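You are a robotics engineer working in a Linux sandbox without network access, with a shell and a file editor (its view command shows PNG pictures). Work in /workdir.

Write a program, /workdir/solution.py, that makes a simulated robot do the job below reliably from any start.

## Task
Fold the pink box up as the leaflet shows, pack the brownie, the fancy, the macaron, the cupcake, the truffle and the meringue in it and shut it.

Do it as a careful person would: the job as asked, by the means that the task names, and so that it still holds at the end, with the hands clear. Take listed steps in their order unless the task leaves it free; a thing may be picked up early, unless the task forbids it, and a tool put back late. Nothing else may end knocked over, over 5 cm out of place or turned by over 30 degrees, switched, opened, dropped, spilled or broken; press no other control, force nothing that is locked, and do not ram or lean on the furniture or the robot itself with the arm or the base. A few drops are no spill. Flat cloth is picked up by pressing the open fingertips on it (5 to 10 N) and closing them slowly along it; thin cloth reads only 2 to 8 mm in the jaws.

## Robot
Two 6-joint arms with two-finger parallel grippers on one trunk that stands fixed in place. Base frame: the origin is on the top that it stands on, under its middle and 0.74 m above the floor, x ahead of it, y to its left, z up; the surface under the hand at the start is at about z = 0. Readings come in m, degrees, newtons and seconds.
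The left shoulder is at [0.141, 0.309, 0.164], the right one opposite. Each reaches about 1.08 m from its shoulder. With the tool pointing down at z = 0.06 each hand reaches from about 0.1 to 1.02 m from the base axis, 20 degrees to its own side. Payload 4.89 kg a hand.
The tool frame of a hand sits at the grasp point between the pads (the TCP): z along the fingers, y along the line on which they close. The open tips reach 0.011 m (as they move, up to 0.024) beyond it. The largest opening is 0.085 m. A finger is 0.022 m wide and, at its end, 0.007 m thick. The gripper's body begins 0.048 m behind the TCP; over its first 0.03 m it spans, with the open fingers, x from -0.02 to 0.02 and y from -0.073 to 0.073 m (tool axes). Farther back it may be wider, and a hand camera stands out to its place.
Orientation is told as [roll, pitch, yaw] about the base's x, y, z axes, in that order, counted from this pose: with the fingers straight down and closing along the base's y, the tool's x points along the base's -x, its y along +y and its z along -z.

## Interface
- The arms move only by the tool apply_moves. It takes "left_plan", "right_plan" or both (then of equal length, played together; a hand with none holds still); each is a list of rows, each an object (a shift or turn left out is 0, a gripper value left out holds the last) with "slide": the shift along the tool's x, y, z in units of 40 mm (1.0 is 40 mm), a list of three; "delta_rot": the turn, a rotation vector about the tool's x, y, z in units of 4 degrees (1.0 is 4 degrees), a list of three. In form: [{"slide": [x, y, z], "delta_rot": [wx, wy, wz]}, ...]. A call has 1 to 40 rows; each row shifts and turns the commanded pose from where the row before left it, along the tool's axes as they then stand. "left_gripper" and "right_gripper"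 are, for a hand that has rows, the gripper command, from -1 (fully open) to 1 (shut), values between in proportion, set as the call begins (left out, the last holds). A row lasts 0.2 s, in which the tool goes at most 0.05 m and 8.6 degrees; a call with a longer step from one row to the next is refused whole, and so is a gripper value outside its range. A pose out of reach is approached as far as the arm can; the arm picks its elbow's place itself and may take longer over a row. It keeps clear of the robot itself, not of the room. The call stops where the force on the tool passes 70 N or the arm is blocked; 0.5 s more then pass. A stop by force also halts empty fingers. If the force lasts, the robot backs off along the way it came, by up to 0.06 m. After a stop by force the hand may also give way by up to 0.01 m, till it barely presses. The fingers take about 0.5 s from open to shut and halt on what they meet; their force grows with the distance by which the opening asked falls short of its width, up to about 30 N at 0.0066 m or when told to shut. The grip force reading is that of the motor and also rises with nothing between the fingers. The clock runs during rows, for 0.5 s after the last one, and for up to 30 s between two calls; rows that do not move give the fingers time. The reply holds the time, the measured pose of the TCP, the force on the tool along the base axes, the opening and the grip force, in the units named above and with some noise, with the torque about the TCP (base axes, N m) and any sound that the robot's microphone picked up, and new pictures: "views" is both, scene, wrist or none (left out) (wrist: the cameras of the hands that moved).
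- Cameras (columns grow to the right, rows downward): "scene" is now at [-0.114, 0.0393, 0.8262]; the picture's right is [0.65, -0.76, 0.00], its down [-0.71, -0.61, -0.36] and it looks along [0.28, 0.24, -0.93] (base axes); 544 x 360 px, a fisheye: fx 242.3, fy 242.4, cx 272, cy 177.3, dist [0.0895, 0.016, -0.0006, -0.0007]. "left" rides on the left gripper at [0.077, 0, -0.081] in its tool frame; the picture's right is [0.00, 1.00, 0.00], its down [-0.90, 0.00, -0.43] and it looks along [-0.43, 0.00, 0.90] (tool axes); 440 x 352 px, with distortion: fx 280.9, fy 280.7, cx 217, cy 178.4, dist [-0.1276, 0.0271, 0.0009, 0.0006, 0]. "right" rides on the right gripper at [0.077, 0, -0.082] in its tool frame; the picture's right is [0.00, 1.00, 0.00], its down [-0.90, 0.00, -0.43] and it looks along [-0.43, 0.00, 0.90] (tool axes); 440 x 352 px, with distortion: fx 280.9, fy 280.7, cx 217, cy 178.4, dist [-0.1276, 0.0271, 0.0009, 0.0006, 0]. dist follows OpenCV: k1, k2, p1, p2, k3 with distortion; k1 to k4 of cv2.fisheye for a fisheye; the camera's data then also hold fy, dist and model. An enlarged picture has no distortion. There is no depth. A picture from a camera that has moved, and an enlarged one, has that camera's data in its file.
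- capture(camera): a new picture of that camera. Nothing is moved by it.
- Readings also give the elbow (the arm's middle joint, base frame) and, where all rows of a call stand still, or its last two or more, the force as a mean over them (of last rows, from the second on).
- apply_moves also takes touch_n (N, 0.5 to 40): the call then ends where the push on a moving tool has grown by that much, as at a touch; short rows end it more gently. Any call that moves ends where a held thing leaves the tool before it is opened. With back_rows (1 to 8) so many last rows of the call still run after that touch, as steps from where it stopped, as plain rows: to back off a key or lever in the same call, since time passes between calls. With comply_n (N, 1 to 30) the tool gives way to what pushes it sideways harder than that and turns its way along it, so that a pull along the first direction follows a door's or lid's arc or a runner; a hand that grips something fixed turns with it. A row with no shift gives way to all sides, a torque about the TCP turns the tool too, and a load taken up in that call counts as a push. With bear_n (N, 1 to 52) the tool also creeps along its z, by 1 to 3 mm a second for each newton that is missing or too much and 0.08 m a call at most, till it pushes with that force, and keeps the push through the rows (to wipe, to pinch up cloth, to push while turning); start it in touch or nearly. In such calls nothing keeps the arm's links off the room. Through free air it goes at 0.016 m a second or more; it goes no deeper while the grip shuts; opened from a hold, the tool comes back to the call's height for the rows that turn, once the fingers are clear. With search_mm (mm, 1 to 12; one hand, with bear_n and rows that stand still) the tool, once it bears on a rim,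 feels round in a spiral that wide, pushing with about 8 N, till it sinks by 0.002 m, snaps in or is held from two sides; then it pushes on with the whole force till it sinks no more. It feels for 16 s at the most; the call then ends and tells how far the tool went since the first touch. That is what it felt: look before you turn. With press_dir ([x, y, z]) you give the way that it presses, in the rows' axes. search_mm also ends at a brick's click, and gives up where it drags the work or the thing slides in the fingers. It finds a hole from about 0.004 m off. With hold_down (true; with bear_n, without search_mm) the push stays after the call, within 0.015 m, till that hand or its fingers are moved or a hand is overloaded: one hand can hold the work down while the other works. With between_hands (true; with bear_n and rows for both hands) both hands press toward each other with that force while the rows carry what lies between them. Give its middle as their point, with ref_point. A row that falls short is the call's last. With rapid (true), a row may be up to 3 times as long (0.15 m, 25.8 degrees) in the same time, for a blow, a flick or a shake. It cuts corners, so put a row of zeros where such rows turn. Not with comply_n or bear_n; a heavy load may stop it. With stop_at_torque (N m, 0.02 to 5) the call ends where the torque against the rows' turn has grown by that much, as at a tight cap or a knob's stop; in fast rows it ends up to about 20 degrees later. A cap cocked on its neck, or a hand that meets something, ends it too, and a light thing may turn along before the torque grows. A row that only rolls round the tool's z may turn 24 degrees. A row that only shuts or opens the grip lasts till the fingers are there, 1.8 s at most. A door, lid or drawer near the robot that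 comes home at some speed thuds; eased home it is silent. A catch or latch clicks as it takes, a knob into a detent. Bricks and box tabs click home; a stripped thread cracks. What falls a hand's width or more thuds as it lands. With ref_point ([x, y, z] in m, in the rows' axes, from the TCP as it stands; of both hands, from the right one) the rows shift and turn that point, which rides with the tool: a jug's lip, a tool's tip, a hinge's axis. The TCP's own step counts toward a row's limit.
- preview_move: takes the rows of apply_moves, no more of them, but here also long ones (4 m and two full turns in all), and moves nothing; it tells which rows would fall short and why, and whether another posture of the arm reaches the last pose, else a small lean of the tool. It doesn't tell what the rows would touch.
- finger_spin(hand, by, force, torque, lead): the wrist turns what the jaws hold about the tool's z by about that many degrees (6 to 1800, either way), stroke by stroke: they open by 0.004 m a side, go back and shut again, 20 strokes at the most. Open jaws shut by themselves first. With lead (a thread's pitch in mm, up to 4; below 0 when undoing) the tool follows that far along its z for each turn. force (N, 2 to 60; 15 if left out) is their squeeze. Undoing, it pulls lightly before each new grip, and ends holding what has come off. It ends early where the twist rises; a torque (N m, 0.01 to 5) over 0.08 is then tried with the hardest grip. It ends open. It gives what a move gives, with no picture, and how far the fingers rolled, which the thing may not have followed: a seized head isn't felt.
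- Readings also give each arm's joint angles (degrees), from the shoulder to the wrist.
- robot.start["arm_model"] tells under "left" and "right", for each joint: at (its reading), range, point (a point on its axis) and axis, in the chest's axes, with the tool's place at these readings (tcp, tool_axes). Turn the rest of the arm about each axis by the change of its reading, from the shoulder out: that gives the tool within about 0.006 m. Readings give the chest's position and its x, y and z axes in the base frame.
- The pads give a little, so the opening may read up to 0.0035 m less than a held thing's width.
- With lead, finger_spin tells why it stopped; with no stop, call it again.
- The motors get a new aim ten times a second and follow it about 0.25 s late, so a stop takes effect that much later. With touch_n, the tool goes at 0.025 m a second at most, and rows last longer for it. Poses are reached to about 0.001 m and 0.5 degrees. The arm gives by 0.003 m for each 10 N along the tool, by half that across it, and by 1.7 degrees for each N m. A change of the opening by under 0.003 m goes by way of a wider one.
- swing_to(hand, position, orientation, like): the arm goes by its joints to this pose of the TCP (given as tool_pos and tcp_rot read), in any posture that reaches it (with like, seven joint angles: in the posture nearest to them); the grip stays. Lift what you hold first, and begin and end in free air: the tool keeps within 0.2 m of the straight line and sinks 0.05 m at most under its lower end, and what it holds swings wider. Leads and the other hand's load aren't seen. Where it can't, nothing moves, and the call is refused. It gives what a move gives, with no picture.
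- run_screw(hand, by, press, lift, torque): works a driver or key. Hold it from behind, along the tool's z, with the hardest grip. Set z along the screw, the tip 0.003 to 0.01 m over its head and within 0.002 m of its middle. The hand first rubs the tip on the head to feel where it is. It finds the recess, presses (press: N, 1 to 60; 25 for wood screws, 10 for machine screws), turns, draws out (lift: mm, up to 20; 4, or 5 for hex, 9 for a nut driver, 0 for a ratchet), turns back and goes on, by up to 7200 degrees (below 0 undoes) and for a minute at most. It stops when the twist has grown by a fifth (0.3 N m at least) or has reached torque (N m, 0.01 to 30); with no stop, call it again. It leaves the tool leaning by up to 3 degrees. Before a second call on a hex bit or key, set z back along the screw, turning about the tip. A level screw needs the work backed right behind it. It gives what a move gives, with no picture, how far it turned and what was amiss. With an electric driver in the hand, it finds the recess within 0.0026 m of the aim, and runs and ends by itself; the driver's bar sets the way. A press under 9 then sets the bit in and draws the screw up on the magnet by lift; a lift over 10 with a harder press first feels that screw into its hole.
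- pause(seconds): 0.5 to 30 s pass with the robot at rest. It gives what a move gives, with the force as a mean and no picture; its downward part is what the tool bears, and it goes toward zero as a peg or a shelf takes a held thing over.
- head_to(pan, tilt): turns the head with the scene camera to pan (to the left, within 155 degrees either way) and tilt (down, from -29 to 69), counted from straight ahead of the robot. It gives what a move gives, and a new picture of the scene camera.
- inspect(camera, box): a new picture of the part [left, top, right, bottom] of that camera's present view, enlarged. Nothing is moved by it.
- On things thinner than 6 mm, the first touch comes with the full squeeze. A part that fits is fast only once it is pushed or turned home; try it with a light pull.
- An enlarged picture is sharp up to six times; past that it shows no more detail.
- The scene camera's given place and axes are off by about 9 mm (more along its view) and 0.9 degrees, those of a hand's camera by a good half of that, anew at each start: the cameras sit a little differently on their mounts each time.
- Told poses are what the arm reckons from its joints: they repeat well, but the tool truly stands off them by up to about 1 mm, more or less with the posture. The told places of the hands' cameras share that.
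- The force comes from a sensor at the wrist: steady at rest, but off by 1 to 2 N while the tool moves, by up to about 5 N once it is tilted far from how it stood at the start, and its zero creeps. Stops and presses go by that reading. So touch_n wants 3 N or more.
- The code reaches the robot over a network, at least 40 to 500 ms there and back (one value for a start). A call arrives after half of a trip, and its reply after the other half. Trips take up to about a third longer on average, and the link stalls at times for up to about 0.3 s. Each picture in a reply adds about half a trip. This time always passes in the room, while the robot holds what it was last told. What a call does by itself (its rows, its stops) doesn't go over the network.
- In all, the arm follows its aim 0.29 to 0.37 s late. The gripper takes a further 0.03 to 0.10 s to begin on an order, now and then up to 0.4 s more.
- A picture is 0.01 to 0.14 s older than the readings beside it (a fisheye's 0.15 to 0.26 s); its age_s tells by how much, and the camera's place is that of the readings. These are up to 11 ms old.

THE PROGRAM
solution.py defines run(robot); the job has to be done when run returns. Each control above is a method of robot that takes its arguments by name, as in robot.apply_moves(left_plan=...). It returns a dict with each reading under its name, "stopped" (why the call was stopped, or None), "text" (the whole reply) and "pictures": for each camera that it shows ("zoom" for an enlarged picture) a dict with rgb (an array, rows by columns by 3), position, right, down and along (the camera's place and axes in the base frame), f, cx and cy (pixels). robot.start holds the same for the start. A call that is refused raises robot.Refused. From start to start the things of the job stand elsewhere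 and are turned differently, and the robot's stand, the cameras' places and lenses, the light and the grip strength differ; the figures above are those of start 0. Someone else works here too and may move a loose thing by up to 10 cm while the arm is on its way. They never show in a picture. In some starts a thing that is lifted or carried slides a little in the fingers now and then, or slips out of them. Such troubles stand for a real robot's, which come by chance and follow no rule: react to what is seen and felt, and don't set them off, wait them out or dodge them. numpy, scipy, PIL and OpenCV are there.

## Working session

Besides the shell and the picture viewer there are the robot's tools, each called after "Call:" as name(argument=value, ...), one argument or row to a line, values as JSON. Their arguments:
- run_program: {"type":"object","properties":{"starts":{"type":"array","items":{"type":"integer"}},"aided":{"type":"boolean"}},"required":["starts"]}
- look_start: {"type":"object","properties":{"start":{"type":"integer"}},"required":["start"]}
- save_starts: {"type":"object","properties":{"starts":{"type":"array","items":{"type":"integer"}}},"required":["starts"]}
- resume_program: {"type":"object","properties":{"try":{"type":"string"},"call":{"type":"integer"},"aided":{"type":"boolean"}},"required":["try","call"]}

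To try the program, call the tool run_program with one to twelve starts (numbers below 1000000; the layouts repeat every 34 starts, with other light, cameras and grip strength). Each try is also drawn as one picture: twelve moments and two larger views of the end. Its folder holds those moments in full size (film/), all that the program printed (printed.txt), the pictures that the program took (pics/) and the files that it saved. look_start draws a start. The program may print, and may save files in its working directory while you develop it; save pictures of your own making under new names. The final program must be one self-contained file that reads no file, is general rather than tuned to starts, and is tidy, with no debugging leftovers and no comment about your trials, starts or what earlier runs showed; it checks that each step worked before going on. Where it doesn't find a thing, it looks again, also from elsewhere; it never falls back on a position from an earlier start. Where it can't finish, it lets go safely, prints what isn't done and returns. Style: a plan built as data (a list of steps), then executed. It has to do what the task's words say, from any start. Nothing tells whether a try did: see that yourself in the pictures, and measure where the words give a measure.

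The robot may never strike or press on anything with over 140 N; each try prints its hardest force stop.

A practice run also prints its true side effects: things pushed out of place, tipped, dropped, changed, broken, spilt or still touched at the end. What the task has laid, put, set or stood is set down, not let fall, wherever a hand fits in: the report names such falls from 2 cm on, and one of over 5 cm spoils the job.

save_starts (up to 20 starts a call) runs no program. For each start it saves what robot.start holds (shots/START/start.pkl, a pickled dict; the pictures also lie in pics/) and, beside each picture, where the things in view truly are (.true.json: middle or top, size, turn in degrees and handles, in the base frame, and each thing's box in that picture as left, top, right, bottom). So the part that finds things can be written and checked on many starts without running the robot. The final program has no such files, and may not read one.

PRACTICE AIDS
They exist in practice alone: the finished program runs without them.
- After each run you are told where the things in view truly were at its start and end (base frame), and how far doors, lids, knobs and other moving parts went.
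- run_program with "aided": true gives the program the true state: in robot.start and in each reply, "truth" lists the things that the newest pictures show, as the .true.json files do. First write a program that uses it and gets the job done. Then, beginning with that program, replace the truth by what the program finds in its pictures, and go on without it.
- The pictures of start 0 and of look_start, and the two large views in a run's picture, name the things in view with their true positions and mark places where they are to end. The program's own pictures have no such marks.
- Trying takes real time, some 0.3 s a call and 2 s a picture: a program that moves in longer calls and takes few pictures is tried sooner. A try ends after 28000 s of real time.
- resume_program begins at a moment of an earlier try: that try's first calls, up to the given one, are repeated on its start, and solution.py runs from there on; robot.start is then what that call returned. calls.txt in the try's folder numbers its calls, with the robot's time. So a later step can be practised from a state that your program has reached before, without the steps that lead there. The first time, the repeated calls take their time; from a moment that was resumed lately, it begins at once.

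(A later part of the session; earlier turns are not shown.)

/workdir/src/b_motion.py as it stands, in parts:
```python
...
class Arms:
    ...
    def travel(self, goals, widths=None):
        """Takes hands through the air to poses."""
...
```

Call:
run_program(
  starts=[46,52,56,41,13,49],
  aided=true,
)

```text
start 46: the program ran to its end; ended at 1037 s after 660 calls; force stops 0; side effects: taste cupcake was dropped, not set down; cupcake was let fall 6 cm into its place; picture: runs/070_start46/film.png
truly, at the start (base frame, m): pink box middle [0.053, -0.201, 0.001], turned 143.0 degrees; brownie middle [0.491, 0.07, 0.011], turned -133.0 degrees; pink box inside top [0.052, -0.202, 0.002], turned 143.0 degrees; fancy middle [0.054, 0.222, 0.012], turned -143.0 degrees; macaron middle [0.271, 0.167, 0.012], turned 96.0 degrees; cupcake middle [0.486, 0.461, 0.018], turned 132.0 degrees; truffle middle [0.375, 0.184, 0.013], turned 108.0 degrees; meringue middle [0.36, 0.376, 0.016], turned -93.0 degrees; leaflet middle [0.383, -0.267, 0.133], turned -96.0 degrees; pink box left front ear middle [0.218, -0.193, 0.001], turned to -0.0 degrees (shut 90.0, open 0.0); pink box inner wall middle [0.151, -0.072, 0.001], turned to -0.0 degrees (shut 90.0, open 0.0); pink box wall top middle [0.134, -0.094, 0.001], turned to -0.0 degrees (shut 90.0, open 0.0)
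truly, at the end (base frame, m): pink box middle [0.053, -0.201, 0.001], turned 143.0 degrees; brownie middle [0.492, 0.07, 0.011], turned -132.0 degrees; pink box inside top [0.052, -0.202, 0.002], turned 143.0 degrees; fancy middle [0.054, 0.22, 0.012], turned -144.0 degrees; macaron middle [0.272, 0.165, 0.012], turned 96.0 degrees; truffle middle [0.375, 0.18, 0.013], turned 105.0 degrees; meringue middle [0.36, 0.374, 0.016], turned -94.0 degrees; pink box right lid wing middle [-0.169, -0.297, 0.001], turned to 0.0 degrees (shut 90.0, open 0.0); pink box right back ear middle [-0.112, -0.207, 0.001], turned to 0.0 degrees (shut 90.0, open 0.0); pink box lid middle [-0.074, -0.366, 0.001], turned to 0.0 degrees (shut 90.0, open 0.0); pink box lid flap middle [-0.133, -0.444, 0.001], turned to 0.0 degrees (shut 90.0, open 0.0); pink box back wall middle [-0.012, -0.285, 0.001], turned to -0.0 degrees (shut 90.0, open 0.0); pink box right side middle [-0.048, -0.124, 0.001], turned to 0.0 degrees (shut 90.0, open 0.0); pink box left lid wing middle [0.018, -0.44, 0.001], turned to 0.0 degrees (shut 90.0, open 0.0)
truly, parts that move: pink box left front ear turns from 90 (shut) to 0 (open) degrees: -0 at the start, -0 to -0 on the way, -0 at the end; pink box inner wall turns from 90 (shut) to 0 (open) degrees: -0 at the start, -0 to -0 on the way, -0 at the end; pink box wall top turns from 90 (shut) to 0 (open) degrees: -0 at the start, -0 to -0 on the way, -0 at the end; pink box right lid wing turns from 90 (shut) to 0 (open) degrees: 0 at the start, 0 to 0 on the way, 0 at the end; pink box right back ear turns from 90 (shut) to 0 (open) degrees: 0 at the start, 0 to 0 on the way, 0 at the end; pink box lid turns from 90 (shut) to 0 (open) degrees: 0 at the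 start, 0 to 0 on the way, 0 at the end; pink box lid flap turns from 90 (shut) to 0 (open) degrees: 0 at the start, 0 to 0 on the way, 0 at the end; pink box back wall turns from 90 (shut) to 0 (open) degrees: -0 at the start, -0 to -0 on the way, -0 at the end
strength 35.3
br 0.9 0.9 1.4 L1.4 C0.8 s9 | 0.9 0.2 0.1 0.4 1.0 L1.3 C0.7 s4 |
fa 1.3 L1.4 C1.9 | 0.6 2.3 L2.0 C2.1 |
ma 1.0 L1.4 C0.9 | 0.1 2.0 L2.4 C2.0 |
cu 1.1 0.2 0.7 0.8 1.4 L1.3 C1.4 s4 | 0.4 0.5 0.7 0.8 0.7 0.8 1.6 L1.6 C0.1 s58 | the cupcake has slipped out of the fingers
tr 0.6 0.6 0.3 2.0 L1.9 C1.6 | 0.1 1.2 L1.0 C1.1 |
me 1.4 L1.0 C0.8 | 0.5 0.8 L0.5 C0.5 |

start 52: the program ran to its end; ended at 776 s after 645 calls; force stops 0; side effects: taste brownie was dropped, not set down; brownie was let fall 11 cm into its place; picture: runs/070_start52/film.png
truly, at the start (base frame, m): pink box middle [0.092, -0.182, 0.001], turned -172.0 degrees; brownie middle [0.228, 0.225, 0.011], turned 176.0 degrees; pink box inside top [0.093, -0.183, 0.002], turned -172.0 degrees; fancy middle [0.067, 0.112, 0.012], turned 93.0 degrees; macaron middle [0.28, 0.151, 0.012], turned -132.0 degrees; cupcake middle [0.401, 0.09, 0.018], turned -172.0 degrees; truffle middle [0.423, 0.311, 0.013], turned 19.0 degrees; meringue middle [0.359, 0.429, 0.016], turned -18.0 degrees; leaflet middle [0.446, -0.232, 0.133], turned -83.0 degrees; pink box left front ear middle [0.203, -0.059, 0.001], turned to -0.0 degrees (shut 90.0, open 0.0); plug middle [0.25, 0.34, 0.014], turned -168.0 degrees; pink box left side middle [0.218, -0.164, 0.001], turned to 0.0 degrees (shut 90.0, open 0.0)
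truly, at the end (base frame, m): pink box middle [0.093, -0.182, 0.001], turned -172.0 degrees; brownie middle [0.19, -0.124, 0.013], turned -145.0 degrees; pink box inside top [0.093, -0.183, 0.002], turned -172.0 degrees; fancy middle [0.068, 0.113, 0.012], turned 93.0 degrees; macaron middle [0.281, 0.15, 0.012], turned -133.0 degrees; cupcake middle [0.4, 0.09, 0.018], turned -180.0 degrees; truffle middle [0.421, 0.311, 0.013], turned 19.0 degrees; meringue middle [0.359, 0.432, 0.016], turned -14.0 degrees; plug middle [0.25, 0.34, 0.014], turned -168.0 degrees; pink box right side middle [-0.033, -0.2, 0.001], turned to -0.0 degrees (shut 90.0, open 0.0); pink box right back ear middle [-0.018, -0.304, 0.001], turned to -0.0 degrees (shut 90.0, open 0.0); pink box right front ear middle [-0.048, -0.094, 0.001], turned to 0.0 degrees (shut 90.0, open 0.0); pink box right lid wing middle [0.005, -0.408, 0.001], turned to -0.0 degrees (shut 90.0, open 0.0)
truly, parts that move: pink box left front ear turns from 90 (shut) to 0 (open) degrees: -0 at the start, -0 to 0.1 on the way, 0.1 at the end; pink box left side turns from 90 (shut) to 0 (open) degrees: 0 at the start, 0 to 0 on the way, 0 at the end; pink box right side turns from 90 (shut) to 0 (open) degrees: 0 at the start, 0 to 0 on the way, -0 at the end; pink box right back ear turns from 90 (shut) to 0 (open) degrees: 0 at the start, 0 to 0 on the way, -0 at the end; pink box right front ear turns from 90 (shut) to 0 (open) degrees: -0 at the start, -0 to -0 on the way, 0 at the end; pink box right lid wing turns from 90 (shut) to 0 (open) degrees: 0 at the start, 0 to 0 on the way, -0 at the end; pink box wall top turns from 90 (shut) to 0 (open) degrees: -0 at the start, -0 to -0 on the way, 0 at the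 end; pink box front wall turns from 90 (shut) to 0 (open) degrees: -0 at the start, -0 to 0.1 on the way, 0.1 at the end
strength 35.6
br 1.1 2.9 L2.5 C0.1 s58 | the brownie has slipped out of the fingers 1.1 0.8 0.5 1.1 L1.1 C0.1 s56 | the brownie has slipped out of the fingers
fa 1.5 L1.3 C1.5 | 1.0 L0.9 C0.9 |
ma 1.3 L1.0 C1.2 | 2.0 L2.8 C2.2 |
cu 0.5 1.9 L1.6 C1.6 | 1.0 1.5 L1.4 C1.2 s4 |
tr 0.1 1.7 L1.8 C2.0 | 0.7 0.6 1.3 L0.9 C1.3 |
me 0.1 0.1 0.0 1.4 L1.5 C1.4 | 0.1 0.1 0.2 0.4 0.1 2.1 L1.9 C2.5 |

start 56: the program ran to its end; ended at 772 s after 611 calls; force stops 0; side effects: taste brownie broken; taste brownie was dropped, not set down; brownie was let fall 6 cm into its place; picture: runs/070_start56/film.png
truly, at the start (base frame, m): pink box middle [0.169, -0.246, 0.001], turned 169.0 degrees; brownie middle [0.429, 0.138, 0.011], turned 128.0 degrees; pink box inside top [0.169, -0.248, 0.002], turned 169.0 degrees; fancy middle [0.238, 0.053, 0.012], turned -110.0 degrees; macaron middle [0.266, 0.125, 0.012], turned 164.0 degrees; cupcake middle [0.322, 0.02, 0.018], turned -16.0 degrees; truffle middle [0.462, 0.258, 0.013], turned -1.0 degrees; meringue middle [0.278, 0.218, 0.016], turned -57.0 degrees; leaflet middle [0.457, -0.342, 0.133], turned -88.0 degrees; pink box left front ear middle [0.314, -0.165, 0.001], turned to -0.0 degrees (shut 90.0, open 0.0); pink box left side middle [0.294, -0.27, 0.001], turned to 0.0 degrees (shut 90.0, open 0.0); plug middle [0.25, 0.34, 0.014], turned -168.0 degrees; pink box left back ear middle [0.275, -0.373, 0.001], turned to 0.0 degrees (shut 90.0, open 0.0)
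truly, at the end (base frame, m): pink box middle [0.169, -0.246, 0.001], turned 169.0 degrees; brownie middle [0.497, 0.095, 0.011], turned 126.0 degrees; pink box inside top [0.169, -0.248, 0.002], turned 169.0 degrees; fancy middle [0.238, 0.052, 0.012], turned -109.0 degrees; macaron middle [0.266, 0.124, 0.012], turned 164.0 degrees; cupcake middle [0.322, 0.023, 0.018], turned -15.0 degrees; truffle middle [0.461, 0.258, 0.013], turned -1.0 degrees; meringue middle [0.277, 0.218, 0.016], turned -57.0 degrees; plug middle [0.25, 0.34, 0.014], turned -168.0 degrees; pink box inner wall middle [0.199, -0.087, 0.001], turned to -0.0 degrees (shut 90.0, open 0.0); pink box wall top middle [0.194, -0.115, 0.001], turned to -0.0 degrees (shut 90.0, open 0.0); pink box front wall middle [0.189, -0.143, 0.001], turned to -0.0 degrees (shut 90.0, open 0.0); pink box left front ear middle [0.314, -0.165, 0.001], turned to -0.0 degrees (shut 90.0, open 0.0); pink box right front ear middle [0.065, -0.118, 0.001], turned to -0.0 degrees (shut 90.0, open 0.0); pink box right back ear middle [0.025, -0.326, 0.001], turned to 0.0 degrees (shut 90.0, open 0.0); pink box right side middle [0.045, -0.223, 0.001], turned to 0.0 degrees (shut 90.0, open 0.0)
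truly, parts that move: pink box left front ear turns from 90 (shut) to 0 (open) degrees: -0 at the start, -0 to -0 on the way, -0 at the end; pink box left side turns from 90 (shut) to 0 (open) degrees: 0 at the start, 0 to 0 on the way, 0 at the end; pink box left back ear turns from 90 (shut) to 0 (open) degrees: 0 at the start, 0 to 0 on the way, 0 at the end; pink box right side turns from 90 (shut) to 0 (open) degrees: 0 at the start, 0 to 0 on the way, 0 at the end; pink box right lid wing turns from 90 (shut) to 0 (open) degrees: 0 at the start, 0 to 0 on the way, 0 at the end; pink box right back ear turns from 90 (shut) to 0 (open) degrees: 0 at the start, 0 to 0 on the way, 0 at the end; pink box wall top turns from 90 (shut) to 0 (open) degrees: -0 at the start, -0 to -0 on the way, -0 at the end; pink box inner wall turns from 90 (shut) to 0 (open) degrees: -0 at the start, -0 to -0 on the way, -0 at the end
strength 15.2
br 7.9 L7.9 C7.8 | 1.0 0.9 1.2 L0.8 C1.1 |
fa 0.8 1.7 L1.5 C1.7 | 0.6 1.0 L1.1 C1.1 |
ma 0.6 0.1 0.1 1.6 L1.6 C1.4 | 1.8 L2.0 C1.6 |
cu 1.6 L1.5 C1.2 | 0.8 1.0 1.4 L1.2 C1.2 |
tr 1.4 L0.8 C1.6 | 1.8 L1.8 C1.3 |
me 0.0 1.5 L1.2 C1.2 | 0.7 1.6 L0.9 C1.7 |

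start 41: the program ran to its end; ended at 747 s after 601 calls; force stops 0; side effects: none; picture: runs/070_start41/film.png
truly, at the start (base frame, m): pink box middle [0.091, -0.235, 0.001], turned 144.0 degrees; brownie middle [0.343, 0.194, 0.011], turned -63.0 degrees; pink box inside top [0.091, -0.236, 0.002], turned 144.0 degrees; fancy middle [0.122, 0.15, 0.012], turned 151.0 degrees; macaron middle [0.212, 0.219, 0.012], turned -157.0 degrees; cupcake middle [0.447, 0.112, 0.018], turned -55.0 degrees; truffle middle [0.428, 0.236, 0.013], turned 84.0 degrees; meringue middle [0.351, 0.31, 0.016], turned 100.0 degrees; leaflet middle [0.43, -0.188, 0.133], turned -96.0 degrees
truly, at the end (base frame, m): pink box middle [0.091, -0.235, 0.001], turned 144.0 degrees; brownie middle [0.343, 0.195, 0.011], turned -62.0 degrees; pink box inside top [0.091, -0.236, 0.002], turned 144.0 degrees; fancy middle [0.124, 0.15, 0.012], turned 151.0 degrees; macaron middle [0.211, 0.218, 0.012], turned -157.0 degrees; cupcake middle [0.45, 0.112, 0.018], turned -60.0 degrees; truffle middle [0.43, 0.238, 0.013], turned 87.0 degrees; meringue middle [0.351, 0.31, 0.016], turned 99.0 degrees; plug middle [0.25, 0.34, 0.014], turned -168.0 degrees; pink box right lid wing middle [-0.129, -0.335, 0.001], turned to 0.0 degrees (shut 90.0, open 0.0); pink box right back ear middle [-0.073, -0.244, 0.001], turned to 0.0 degrees (shut 90.0, open 0.0); pink box lid middle [-0.032, -0.402, 0.001], turned to -0.0 degrees (shut 90.0, open 0.0); pink box right side middle [-0.011, -0.16, 0.001], turned to 0.0 degrees (shut 90.0, open 0.0); pink box lid flap middle [-0.09, -0.481, 0.001], turned to 0.0 degrees (shut 90.0, open 0.0); pink box back wall middle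 [0.029, -0.32, 0.001], turned to -0.0 degrees (shut 90.0, open 0.0)
truly, parts that move: pink box right lid wing turns from 90 (shut) to 0 (open) degrees: 0 at the start, 0 to 0 on the way, 0 at the end; pink box right back ear turns from 90 (shut) to 0 (open) degrees: 0 at the start, 0 to 0 on the way, 0 at the end; pink box right side turns from 90 (shut) to 0 (open) degrees: 0 at the start, 0 to 0 on the way, 0 at the end; pink box lid turns from 90 (shut) to 0 (open) degrees: -0 at the start, -0 to -0 on the way, -0 at the end; pink box lid flap turns from 90 (shut) to 0 (open) degrees: 0 at the start, 0 to 0 on the way, 0 at the end; pink box back wall turns from 90 (shut) to 0 (open) degrees: -0 at the start, -0 to -0 on the way, -0 at the end; pink box left front ear turns from 90 (shut) to 0 (open) degrees: -0 at the start, -0 to -0 on the way, -0 at the end; pink box inner wall turns from 90 (shut) to 0 (open) degrees: -0 at the start, -0 to -0 on the way, -0 at the end
strength 17.2
br 1.0 1.1 L1.2 C1.1 s9 | 0.9 1.6 L1.5 C1.2 |
fa 0.8 1.1 L1.3 C1.1 | 0.9 1.7 L1.0 C1.5 |
ma 0.5 1.5 L1.6 C1.4 | 0.4 1.7 L1.9 C1.8 |
cu 0.8 1.0 1.9 L1.5 C0.7 | 1.4 L1.3 C1.2 |
tr 1.4 L1.2 C1.5 | 0.8 0.1 1.2 L1.3 C1.2 s4 |
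me 0.7 1.6 L1.6 C1.6 | 0.5 0.5 1.4 L1.7 C1.4 |

start 13: the program ran to its end; ended at 782 s after 613 calls; force stops 0; side effects: none; picture: runs/070_start13/film.png
truly, at the start (base frame, m): pink box middle [0.126, -0.188, 0.001], turned 175.0 degrees; brownie middle [0.107, 0.155, 0.011], turned 66.0 degrees; pink box inside top [0.126, -0.189, 0.002], turned 175.0 degrees; fancy middle [0.317, 0.209, 0.012], turned 62.0 degrees; macaron middle [0.28, -0.005, 0.012], turned 11.0 degrees; cupcake middle [0.541, 0.238, 0.018], turned -91.0 degrees; truffle middle [0.434, 0.228, 0.013], turned -178.0 degrees; meringue middle [0.221, 0.064, 0.016], turned 4.0 degrees; leaflet middle [0.471, -0.105, 0.133], turned -89.0 degrees; pink box left front ear middle [0.262, -0.094, 0.001], turned to -0.0 degrees (shut 90.0, open 0.0); pink box left side middle [0.252, -0.2, 0.001], turned to 0.0 degrees (shut 90.0, open 0.0); plug middle [0.25, 0.34, 0.014], turned -168.0 degrees
truly, at the end (base frame, m): pink box middle [0.126, -0.188, 0.001], turned 175.0 degrees; brownie middle [0.104, 0.154, 0.011], turned 67.0 degrees; pink box inside top [0.126, -0.189, 0.002], turned 175.0 degrees; macaron middle [0.281, -0.004, 0.012], turned 11.0 degrees; cupcake middle [0.541, 0.239, 0.018], turned -90.0 degrees; meringue middle [0.222, 0.064, 0.016], turned 4.0 degrees; pink box inner wall middle [0.141, -0.027, 0.001], turned to -0.0 degrees (shut 90.0, open 0.0); pink box wall top middle [0.139, -0.055, 0.001], turned to -0.0 degrees (shut 90.0, open 0.0); pink box left front ear middle [0.262, -0.094, 0.001], turned to -0.0 degrees (shut 90.0, open 0.0); pink box front wall middle [0.136, -0.083, 0.001], turned to -0.0 degrees (shut 90.0, open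 0.0); pink box right front ear middle [0.01, -0.07, 0.001], turned to -0.0 degrees (shut 90.0, open 0.0); pink box left side middle [0.252, -0.2, 0.001], turned to 0.0 degrees (shut 90.0, open 0.0); plug middle [0.25, 0.34, 0.014], turned -168.0 degrees; leaflet middle [0.471, -0.105, 0.133], turned -89.0 degrees; pink box right side middle [-0.001, -0.176, 0.001], turned to 0.0 degrees (shut 90.0, open 0.0); pink box left back ear middle [0.242, -0.305, 0.001], turned to 0.0 degrees (shut 90.0, open 0.0)
truly, parts that move: pink box left front ear turns from 90 (shut) to 0 (open) degrees: -0 at the start, -0 to -0 on the way, -0 at the end; pink box left side turns from 90 (shut) to 0 (open) degrees: 0 at the start, 0 to 0 on the way, 0 at the end; pink box right back ear turns from 90 (shut) to 0 (open) degrees: 0 at the start, 0 to 0 on the way, 0 at the end; pink box right side turns from 90 (shut) to 0 (open) degrees: 0 at the start, 0 to 0 on the way, 0 at the end; pink box right lid wing turns from 90 (shut) to 0 (open) degrees: 0 at the start, 0 to 0 on the way, 0 at the end; pink box right front ear turns from 90 (shut) to 0 (open) degrees: -0 at the start, -0 to -0 on the way, -0 at the end; pink box wall top turns from 90 (shut) to 0 (open) degrees: -0 at the start, -0 to -0 on the way, -0 at the end; pink box front wall turns from 90 (shut) to 0 (open) degrees: -0 at the start, -0 to -0 on the way, -0 at the end
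strength 27.8
br 0.1 0.8 1.1 L1.0 C0.6 s5 | 0.8 1.1 L0.6 C0.8 s5 |
fa 0.8 2.5 L1.9 C0.1 s58 | the fancy has slipped out of the fingers 0.7 1.5 L1.4 C1.6 |
ma 0.5 0.1 1.9 L1.7 C1.5 | 0.7 0.7 0.2 1.3 L1.1 C1.3 |
cu 1.4 L1.5 C1.5 | 0.7 0.6 1.3 L1.3 C1.4 |
tr 1.3 L1.4 C1.6 | 1.2 L1.1 C0.6 |
me 1.1 L1.4 C1.0 s3 | 0.1 0.1 1.3 L1.1 C1.1 |

start 49: the program ran to its end; ended at 893 s after 582 calls; force stops 0; side effects: none; picture: runs/070_start49/film.png
truly, at the start (base frame, m): pink box middle [0.071, -0.24, 0.001], turned 153.0 degrees; brownie middle [0.475, 0.238, 0.011], turned -169.0 degrees; pink box inside top [0.07, -0.241, 0.002], turned 153.0 degrees; fancy middle [0.262, 0.043, 0.012], turned -6.0 degrees; macaron middle [0.503, 0.089, 0.012], turned -130.0 degrees; cupcake middle [0.393, 0.085, 0.018], turned -173.0 degrees; truffle middle [0.489, 0.313, 0.013], turned -67.0 degrees; meringue middle [0.38, 0.281, 0.016], turned 59.0 degrees; leaflet middle [0.479, -0.192, 0.133], turned -86.0 degrees; plug middle [0.25, 0.34, 0.014], turned -168.0 degrees; pink box left front ear middle [0.232, -0.202, 0.001], turned to -0.0 degrees (shut 90.0, open 0.0)
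truly, at the end (base frame, m): pink box middle [0.071, -0.24, 0.001], turned 153.0 degrees; brownie middle [0.475, 0.239, 0.011], turned -169.0 degrees; pink box inside top [0.07, -0.241, 0.002], turned 153.0 degrees; fancy middle [0.262, 0.043, 0.012], turned -6.0 degrees; macaron middle [0.503, 0.089, 0.012], turned -130.0 degrees; cupcake middle [0.393, 0.085, 0.018], turned -175.0 degrees; truffle middle [0.49, 0.313, 0.013], turned -65.0 degrees; meringue middle [0.38, 0.281, 0.016], turned 59.0 degrees; plug middle [0.25, 0.34, 0.014], turned -168.0 degrees; pink box right back ear middle [-0.09, -0.276, 0.001], turned to 0.0 degrees (shut 90.0, open 0.0); pink box right lid wing middle [-0.13, -0.375, 0.001], turned to 0.0 degrees (shut 90.0, open 0.0); pink box right side middle [-0.042, -0.183, 0.001], turned to 0.0 degrees (shut 90.0, open 0.0); pink box lid middle [-0.023, -0.425, 0.001], turned to -0.0 degrees (shut 90.0, open 0.0); pink box back wall middle [0.023, -0.334, 0.001], turned to -0.0 degrees (shut 90.0, open 0.0); pink box right front ear middle [0.006, -0.088, 0.001], turned to -0.0 degrees (shut 90.0, open 0.0); pink box lid flap middle [-0.067, -0.513, 0.001], turned to 0.0 degrees (shut 90.0, open 0.0)
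truly, parts that move: pink box left front ear turns from 90 (shut) to 0 (open) degrees: -0 at the start, -0 to -0 on the way, -0 at the end; pink box right back ear turns from 90 (shut) to 0 (open) degrees: 0 at the start, 0 to 0 on the way, 0 at the end; pink box right lid wing turns from 90 (shut) to 0 (open) degrees: 0 at the start, 0 to 0 on the way, 0 at the end; pink box right side turns from 90 (shut) to 0 (open) degrees: 0 at the start, 0 to 0 on the way, 0 at the end; pink box lid turns from 90 (shut) to 0 (open) degrees: -0 at the start, -0 to -0 on the way, -0 at the end; pink box back wall turns from 90 (shut) to 0 (open) degrees: -0 at the start, -0 to -0 on the way, -0 at the end; pink box right front ear turns from 90 (shut) to 0 (open) degrees: -0 at the start, -0 to -0 on the way, -0 at the end; pink box lid flap turns from 90 (shut) to 0 (open) degrees: 0 at the start, 0 to 0 on the way, 0 at the end
strength 28.9
br 1.7 L1.4 C1.4 | 1.3 L1.6 C1.8 |
fa 1.7 L1.5 C1.7 | 0.8 0.0 0.8 0.3 1.4 L1.4 C1.4 |
ma 2.1 L1.7 C2.1 | 2.9 L2.8 C2.9 |
cu 0.9 1.7 L1.3 C1.0 | 1.3 L1.2 C1.3 |
tr 1.0 L0.7 C0.6 | 0.8 0.7 1.7 L1.7 C1.7 |
me 1.7 L1.2 C1.5 | 0.2 0.0 0.8 L0.6 C0.7 |
```

```bash
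cd /workdir
ls runs/070_start56/pics | head -30 | tr '\n' ' '; cat looks.py mont.py; grep -n capture runs/070_start56/calls.txt | head -20 | tr '\n' ' '
```

```text
000_left.json 000_left.png 000_right.json 000_right.png 000_scene.json 000_scene.png 005_scene.json 005_scene.png 006_zoom.json 006_zoom.png 007_zoom.json 007_zoom.png 008_zoom.json 008_zoom.png 013_left.json 013_left.png 018_left.json 018_left.png 023_left.json 023_left.png 028_left.json 028_left.png 033_right.json 033_right.png 037_right.json 037_right.png 042_right.json 042_right.png 047_right.json 047_right.png import pickle,glob,cv2,numpy as np
def look(run,n):
    d=pickle.load(open(glob.glob(f'/workdir/runs/{run}/look{n:03d}.pkl')[0],'rb'))
    for p in d['pics']: p['rgb']=cv2.imdecode(p['rgb'],1)
    if 'mounts' in d: d['mounts']={k:np.append(v,np.zeros(9-len(v))) for k,v in d['mounts'].items()}
    return d
def looks(run): return [look(run,int(f[-7:-4])) for f in sorted(glob.glob(f'/workdir/runs/{run}/look*.pkl'))]
def mont(ims,cols,out='/workdir/tmp/m.png',w=None):
    if w: ims=[cv2.resize(i,None,fx=w/i.shape[1],fy=w/i.shape[1],interpolation=cv2.INTER_AREA) for i in ims]
    H=max(i.shape[0] for i in ims);W=max(i.shape[1] for i in ims); M=np.zeros(((len(ims)+cols-1)//cols*H,cols*W,3),np.uint8)
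    for k,i in enumerate(ims): M[k//cols*H:k//cols*H+i.shape[0],k%cols*W:k%cols*W+i.shape[1]]=i if i.ndim==3 else i[...,None]
    cv2.imwrite(out,M[...,::-1])
import sys,cv2,numpy as np
# mont.py out cols [scale] files...
out=sys.argv[1]; cols=int(sys.argv[2]); sc=float(sys.argv[3]); fs=sys.argv[4:]
ims=[cv2.imread(f) for f in fs]
ims=[cv2.resize(i,None,fx=sc,fy=sc,interpolation=cv2.INTER_CUBIC if sc>1 else cv2.INTER_AREA) for i in ims]
H=max(i.shape[0] for i in ims);W=max(i.shape[1] for i in ims)
rows=(len(ims)+cols-1)//cols
M=np.zeros((rows*H,cols*W,3),np.uint8)
for k,i in enumerate(ims):
    cv2.putText(i,fs[k].split('/')[-1][:-4],(3,14),cv2.FONT_HERSHEY_SIMPLEX,0.5,(0,255,255),1)
    M[k//cols*H:k//cols*H+i.shape[0],k%cols*W:k%cols*W+i.shape[1]]=i
cv2.imwrite(out,M)
11:11 21.6 s capture 15:15 25.8 s capture 19:19 34.5 s capture 23:23 38.7 s capture 27:27 44.3 s capture 31:31 48.5 s capture 35:35 57.3 s capture 39:39 61.5 s capture 48:48 76.9 s capture 51:51 80.2 s capture 56:56 85.7 s capture 59:59 88.9 s capture 62:62 93.9 s capture 75:75 109.7 s capture 93:93 136.8 s capture 98:98 141.3 s capture 102:102 146.7 s capture 106:106 151.2 s capture 111:111 154.7 s capture 114:114 158.0 s capture 
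```

```bash
cd /workdir && python3 mont.py tmp/m.png 4 0.7 $(ls runs/070_start56/pics/*_left.png | sed -n 6,13p) && sed -n 44,78p runs/070_start56/calls.txt | tr '\n' ';'
```

```text
44 69.5 s inspect;45 71.5 s preview_move;46 75.8 s apply_moves;47 76.8 s pause;48 76.9 s capture;49 79.0 s apply_moves;50 80.1 s pause;51 80.2 s capture;52 81.5 s apply_moves;53 81.6 s preview_move;54 84.5 s apply_moves;55 85.6 s pause;56 85.7 s capture;57 87.7 s apply_moves;58 88.8 s pause;59 88.9 s capture;60 92.7 s apply_moves;61 93.8 s pause;62 93.9 s capture;63 95.8 s apply_moves;64 97.3 s apply_moves;65 99.6 s apply_moves;66 100.7 s apply_moves;67 101.8 s pause;68 102.8 s pause;69 103.9 s pause;70 105.2 s apply_moves;71 106.3 s pause;72 107.4 s pause;73 108.5 s pause;74 109.6 s pause;75 109.7 s capture;76 110.9 s apply_moves;77 111.0 s preview_move;78 114.1 s apply_moves;
```

View /workdir/tmp/m.png

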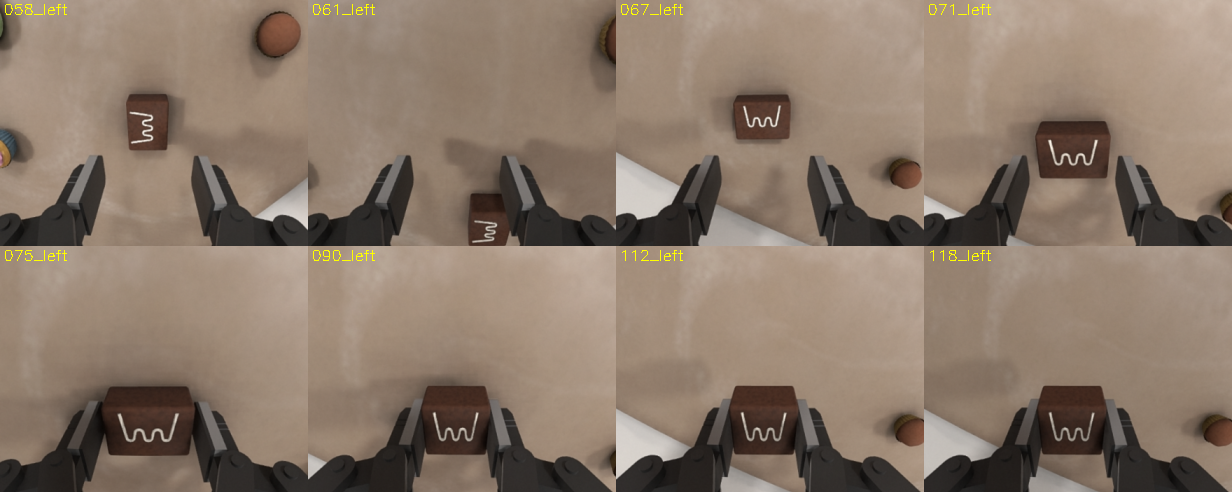

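```bash
cd /workdir && python3 mont.py tmp/m.png 4 0.6 $(ls runs/070_start56/pics/*_left.png | sed -n 14,21p)
```

```text
(no output)
```

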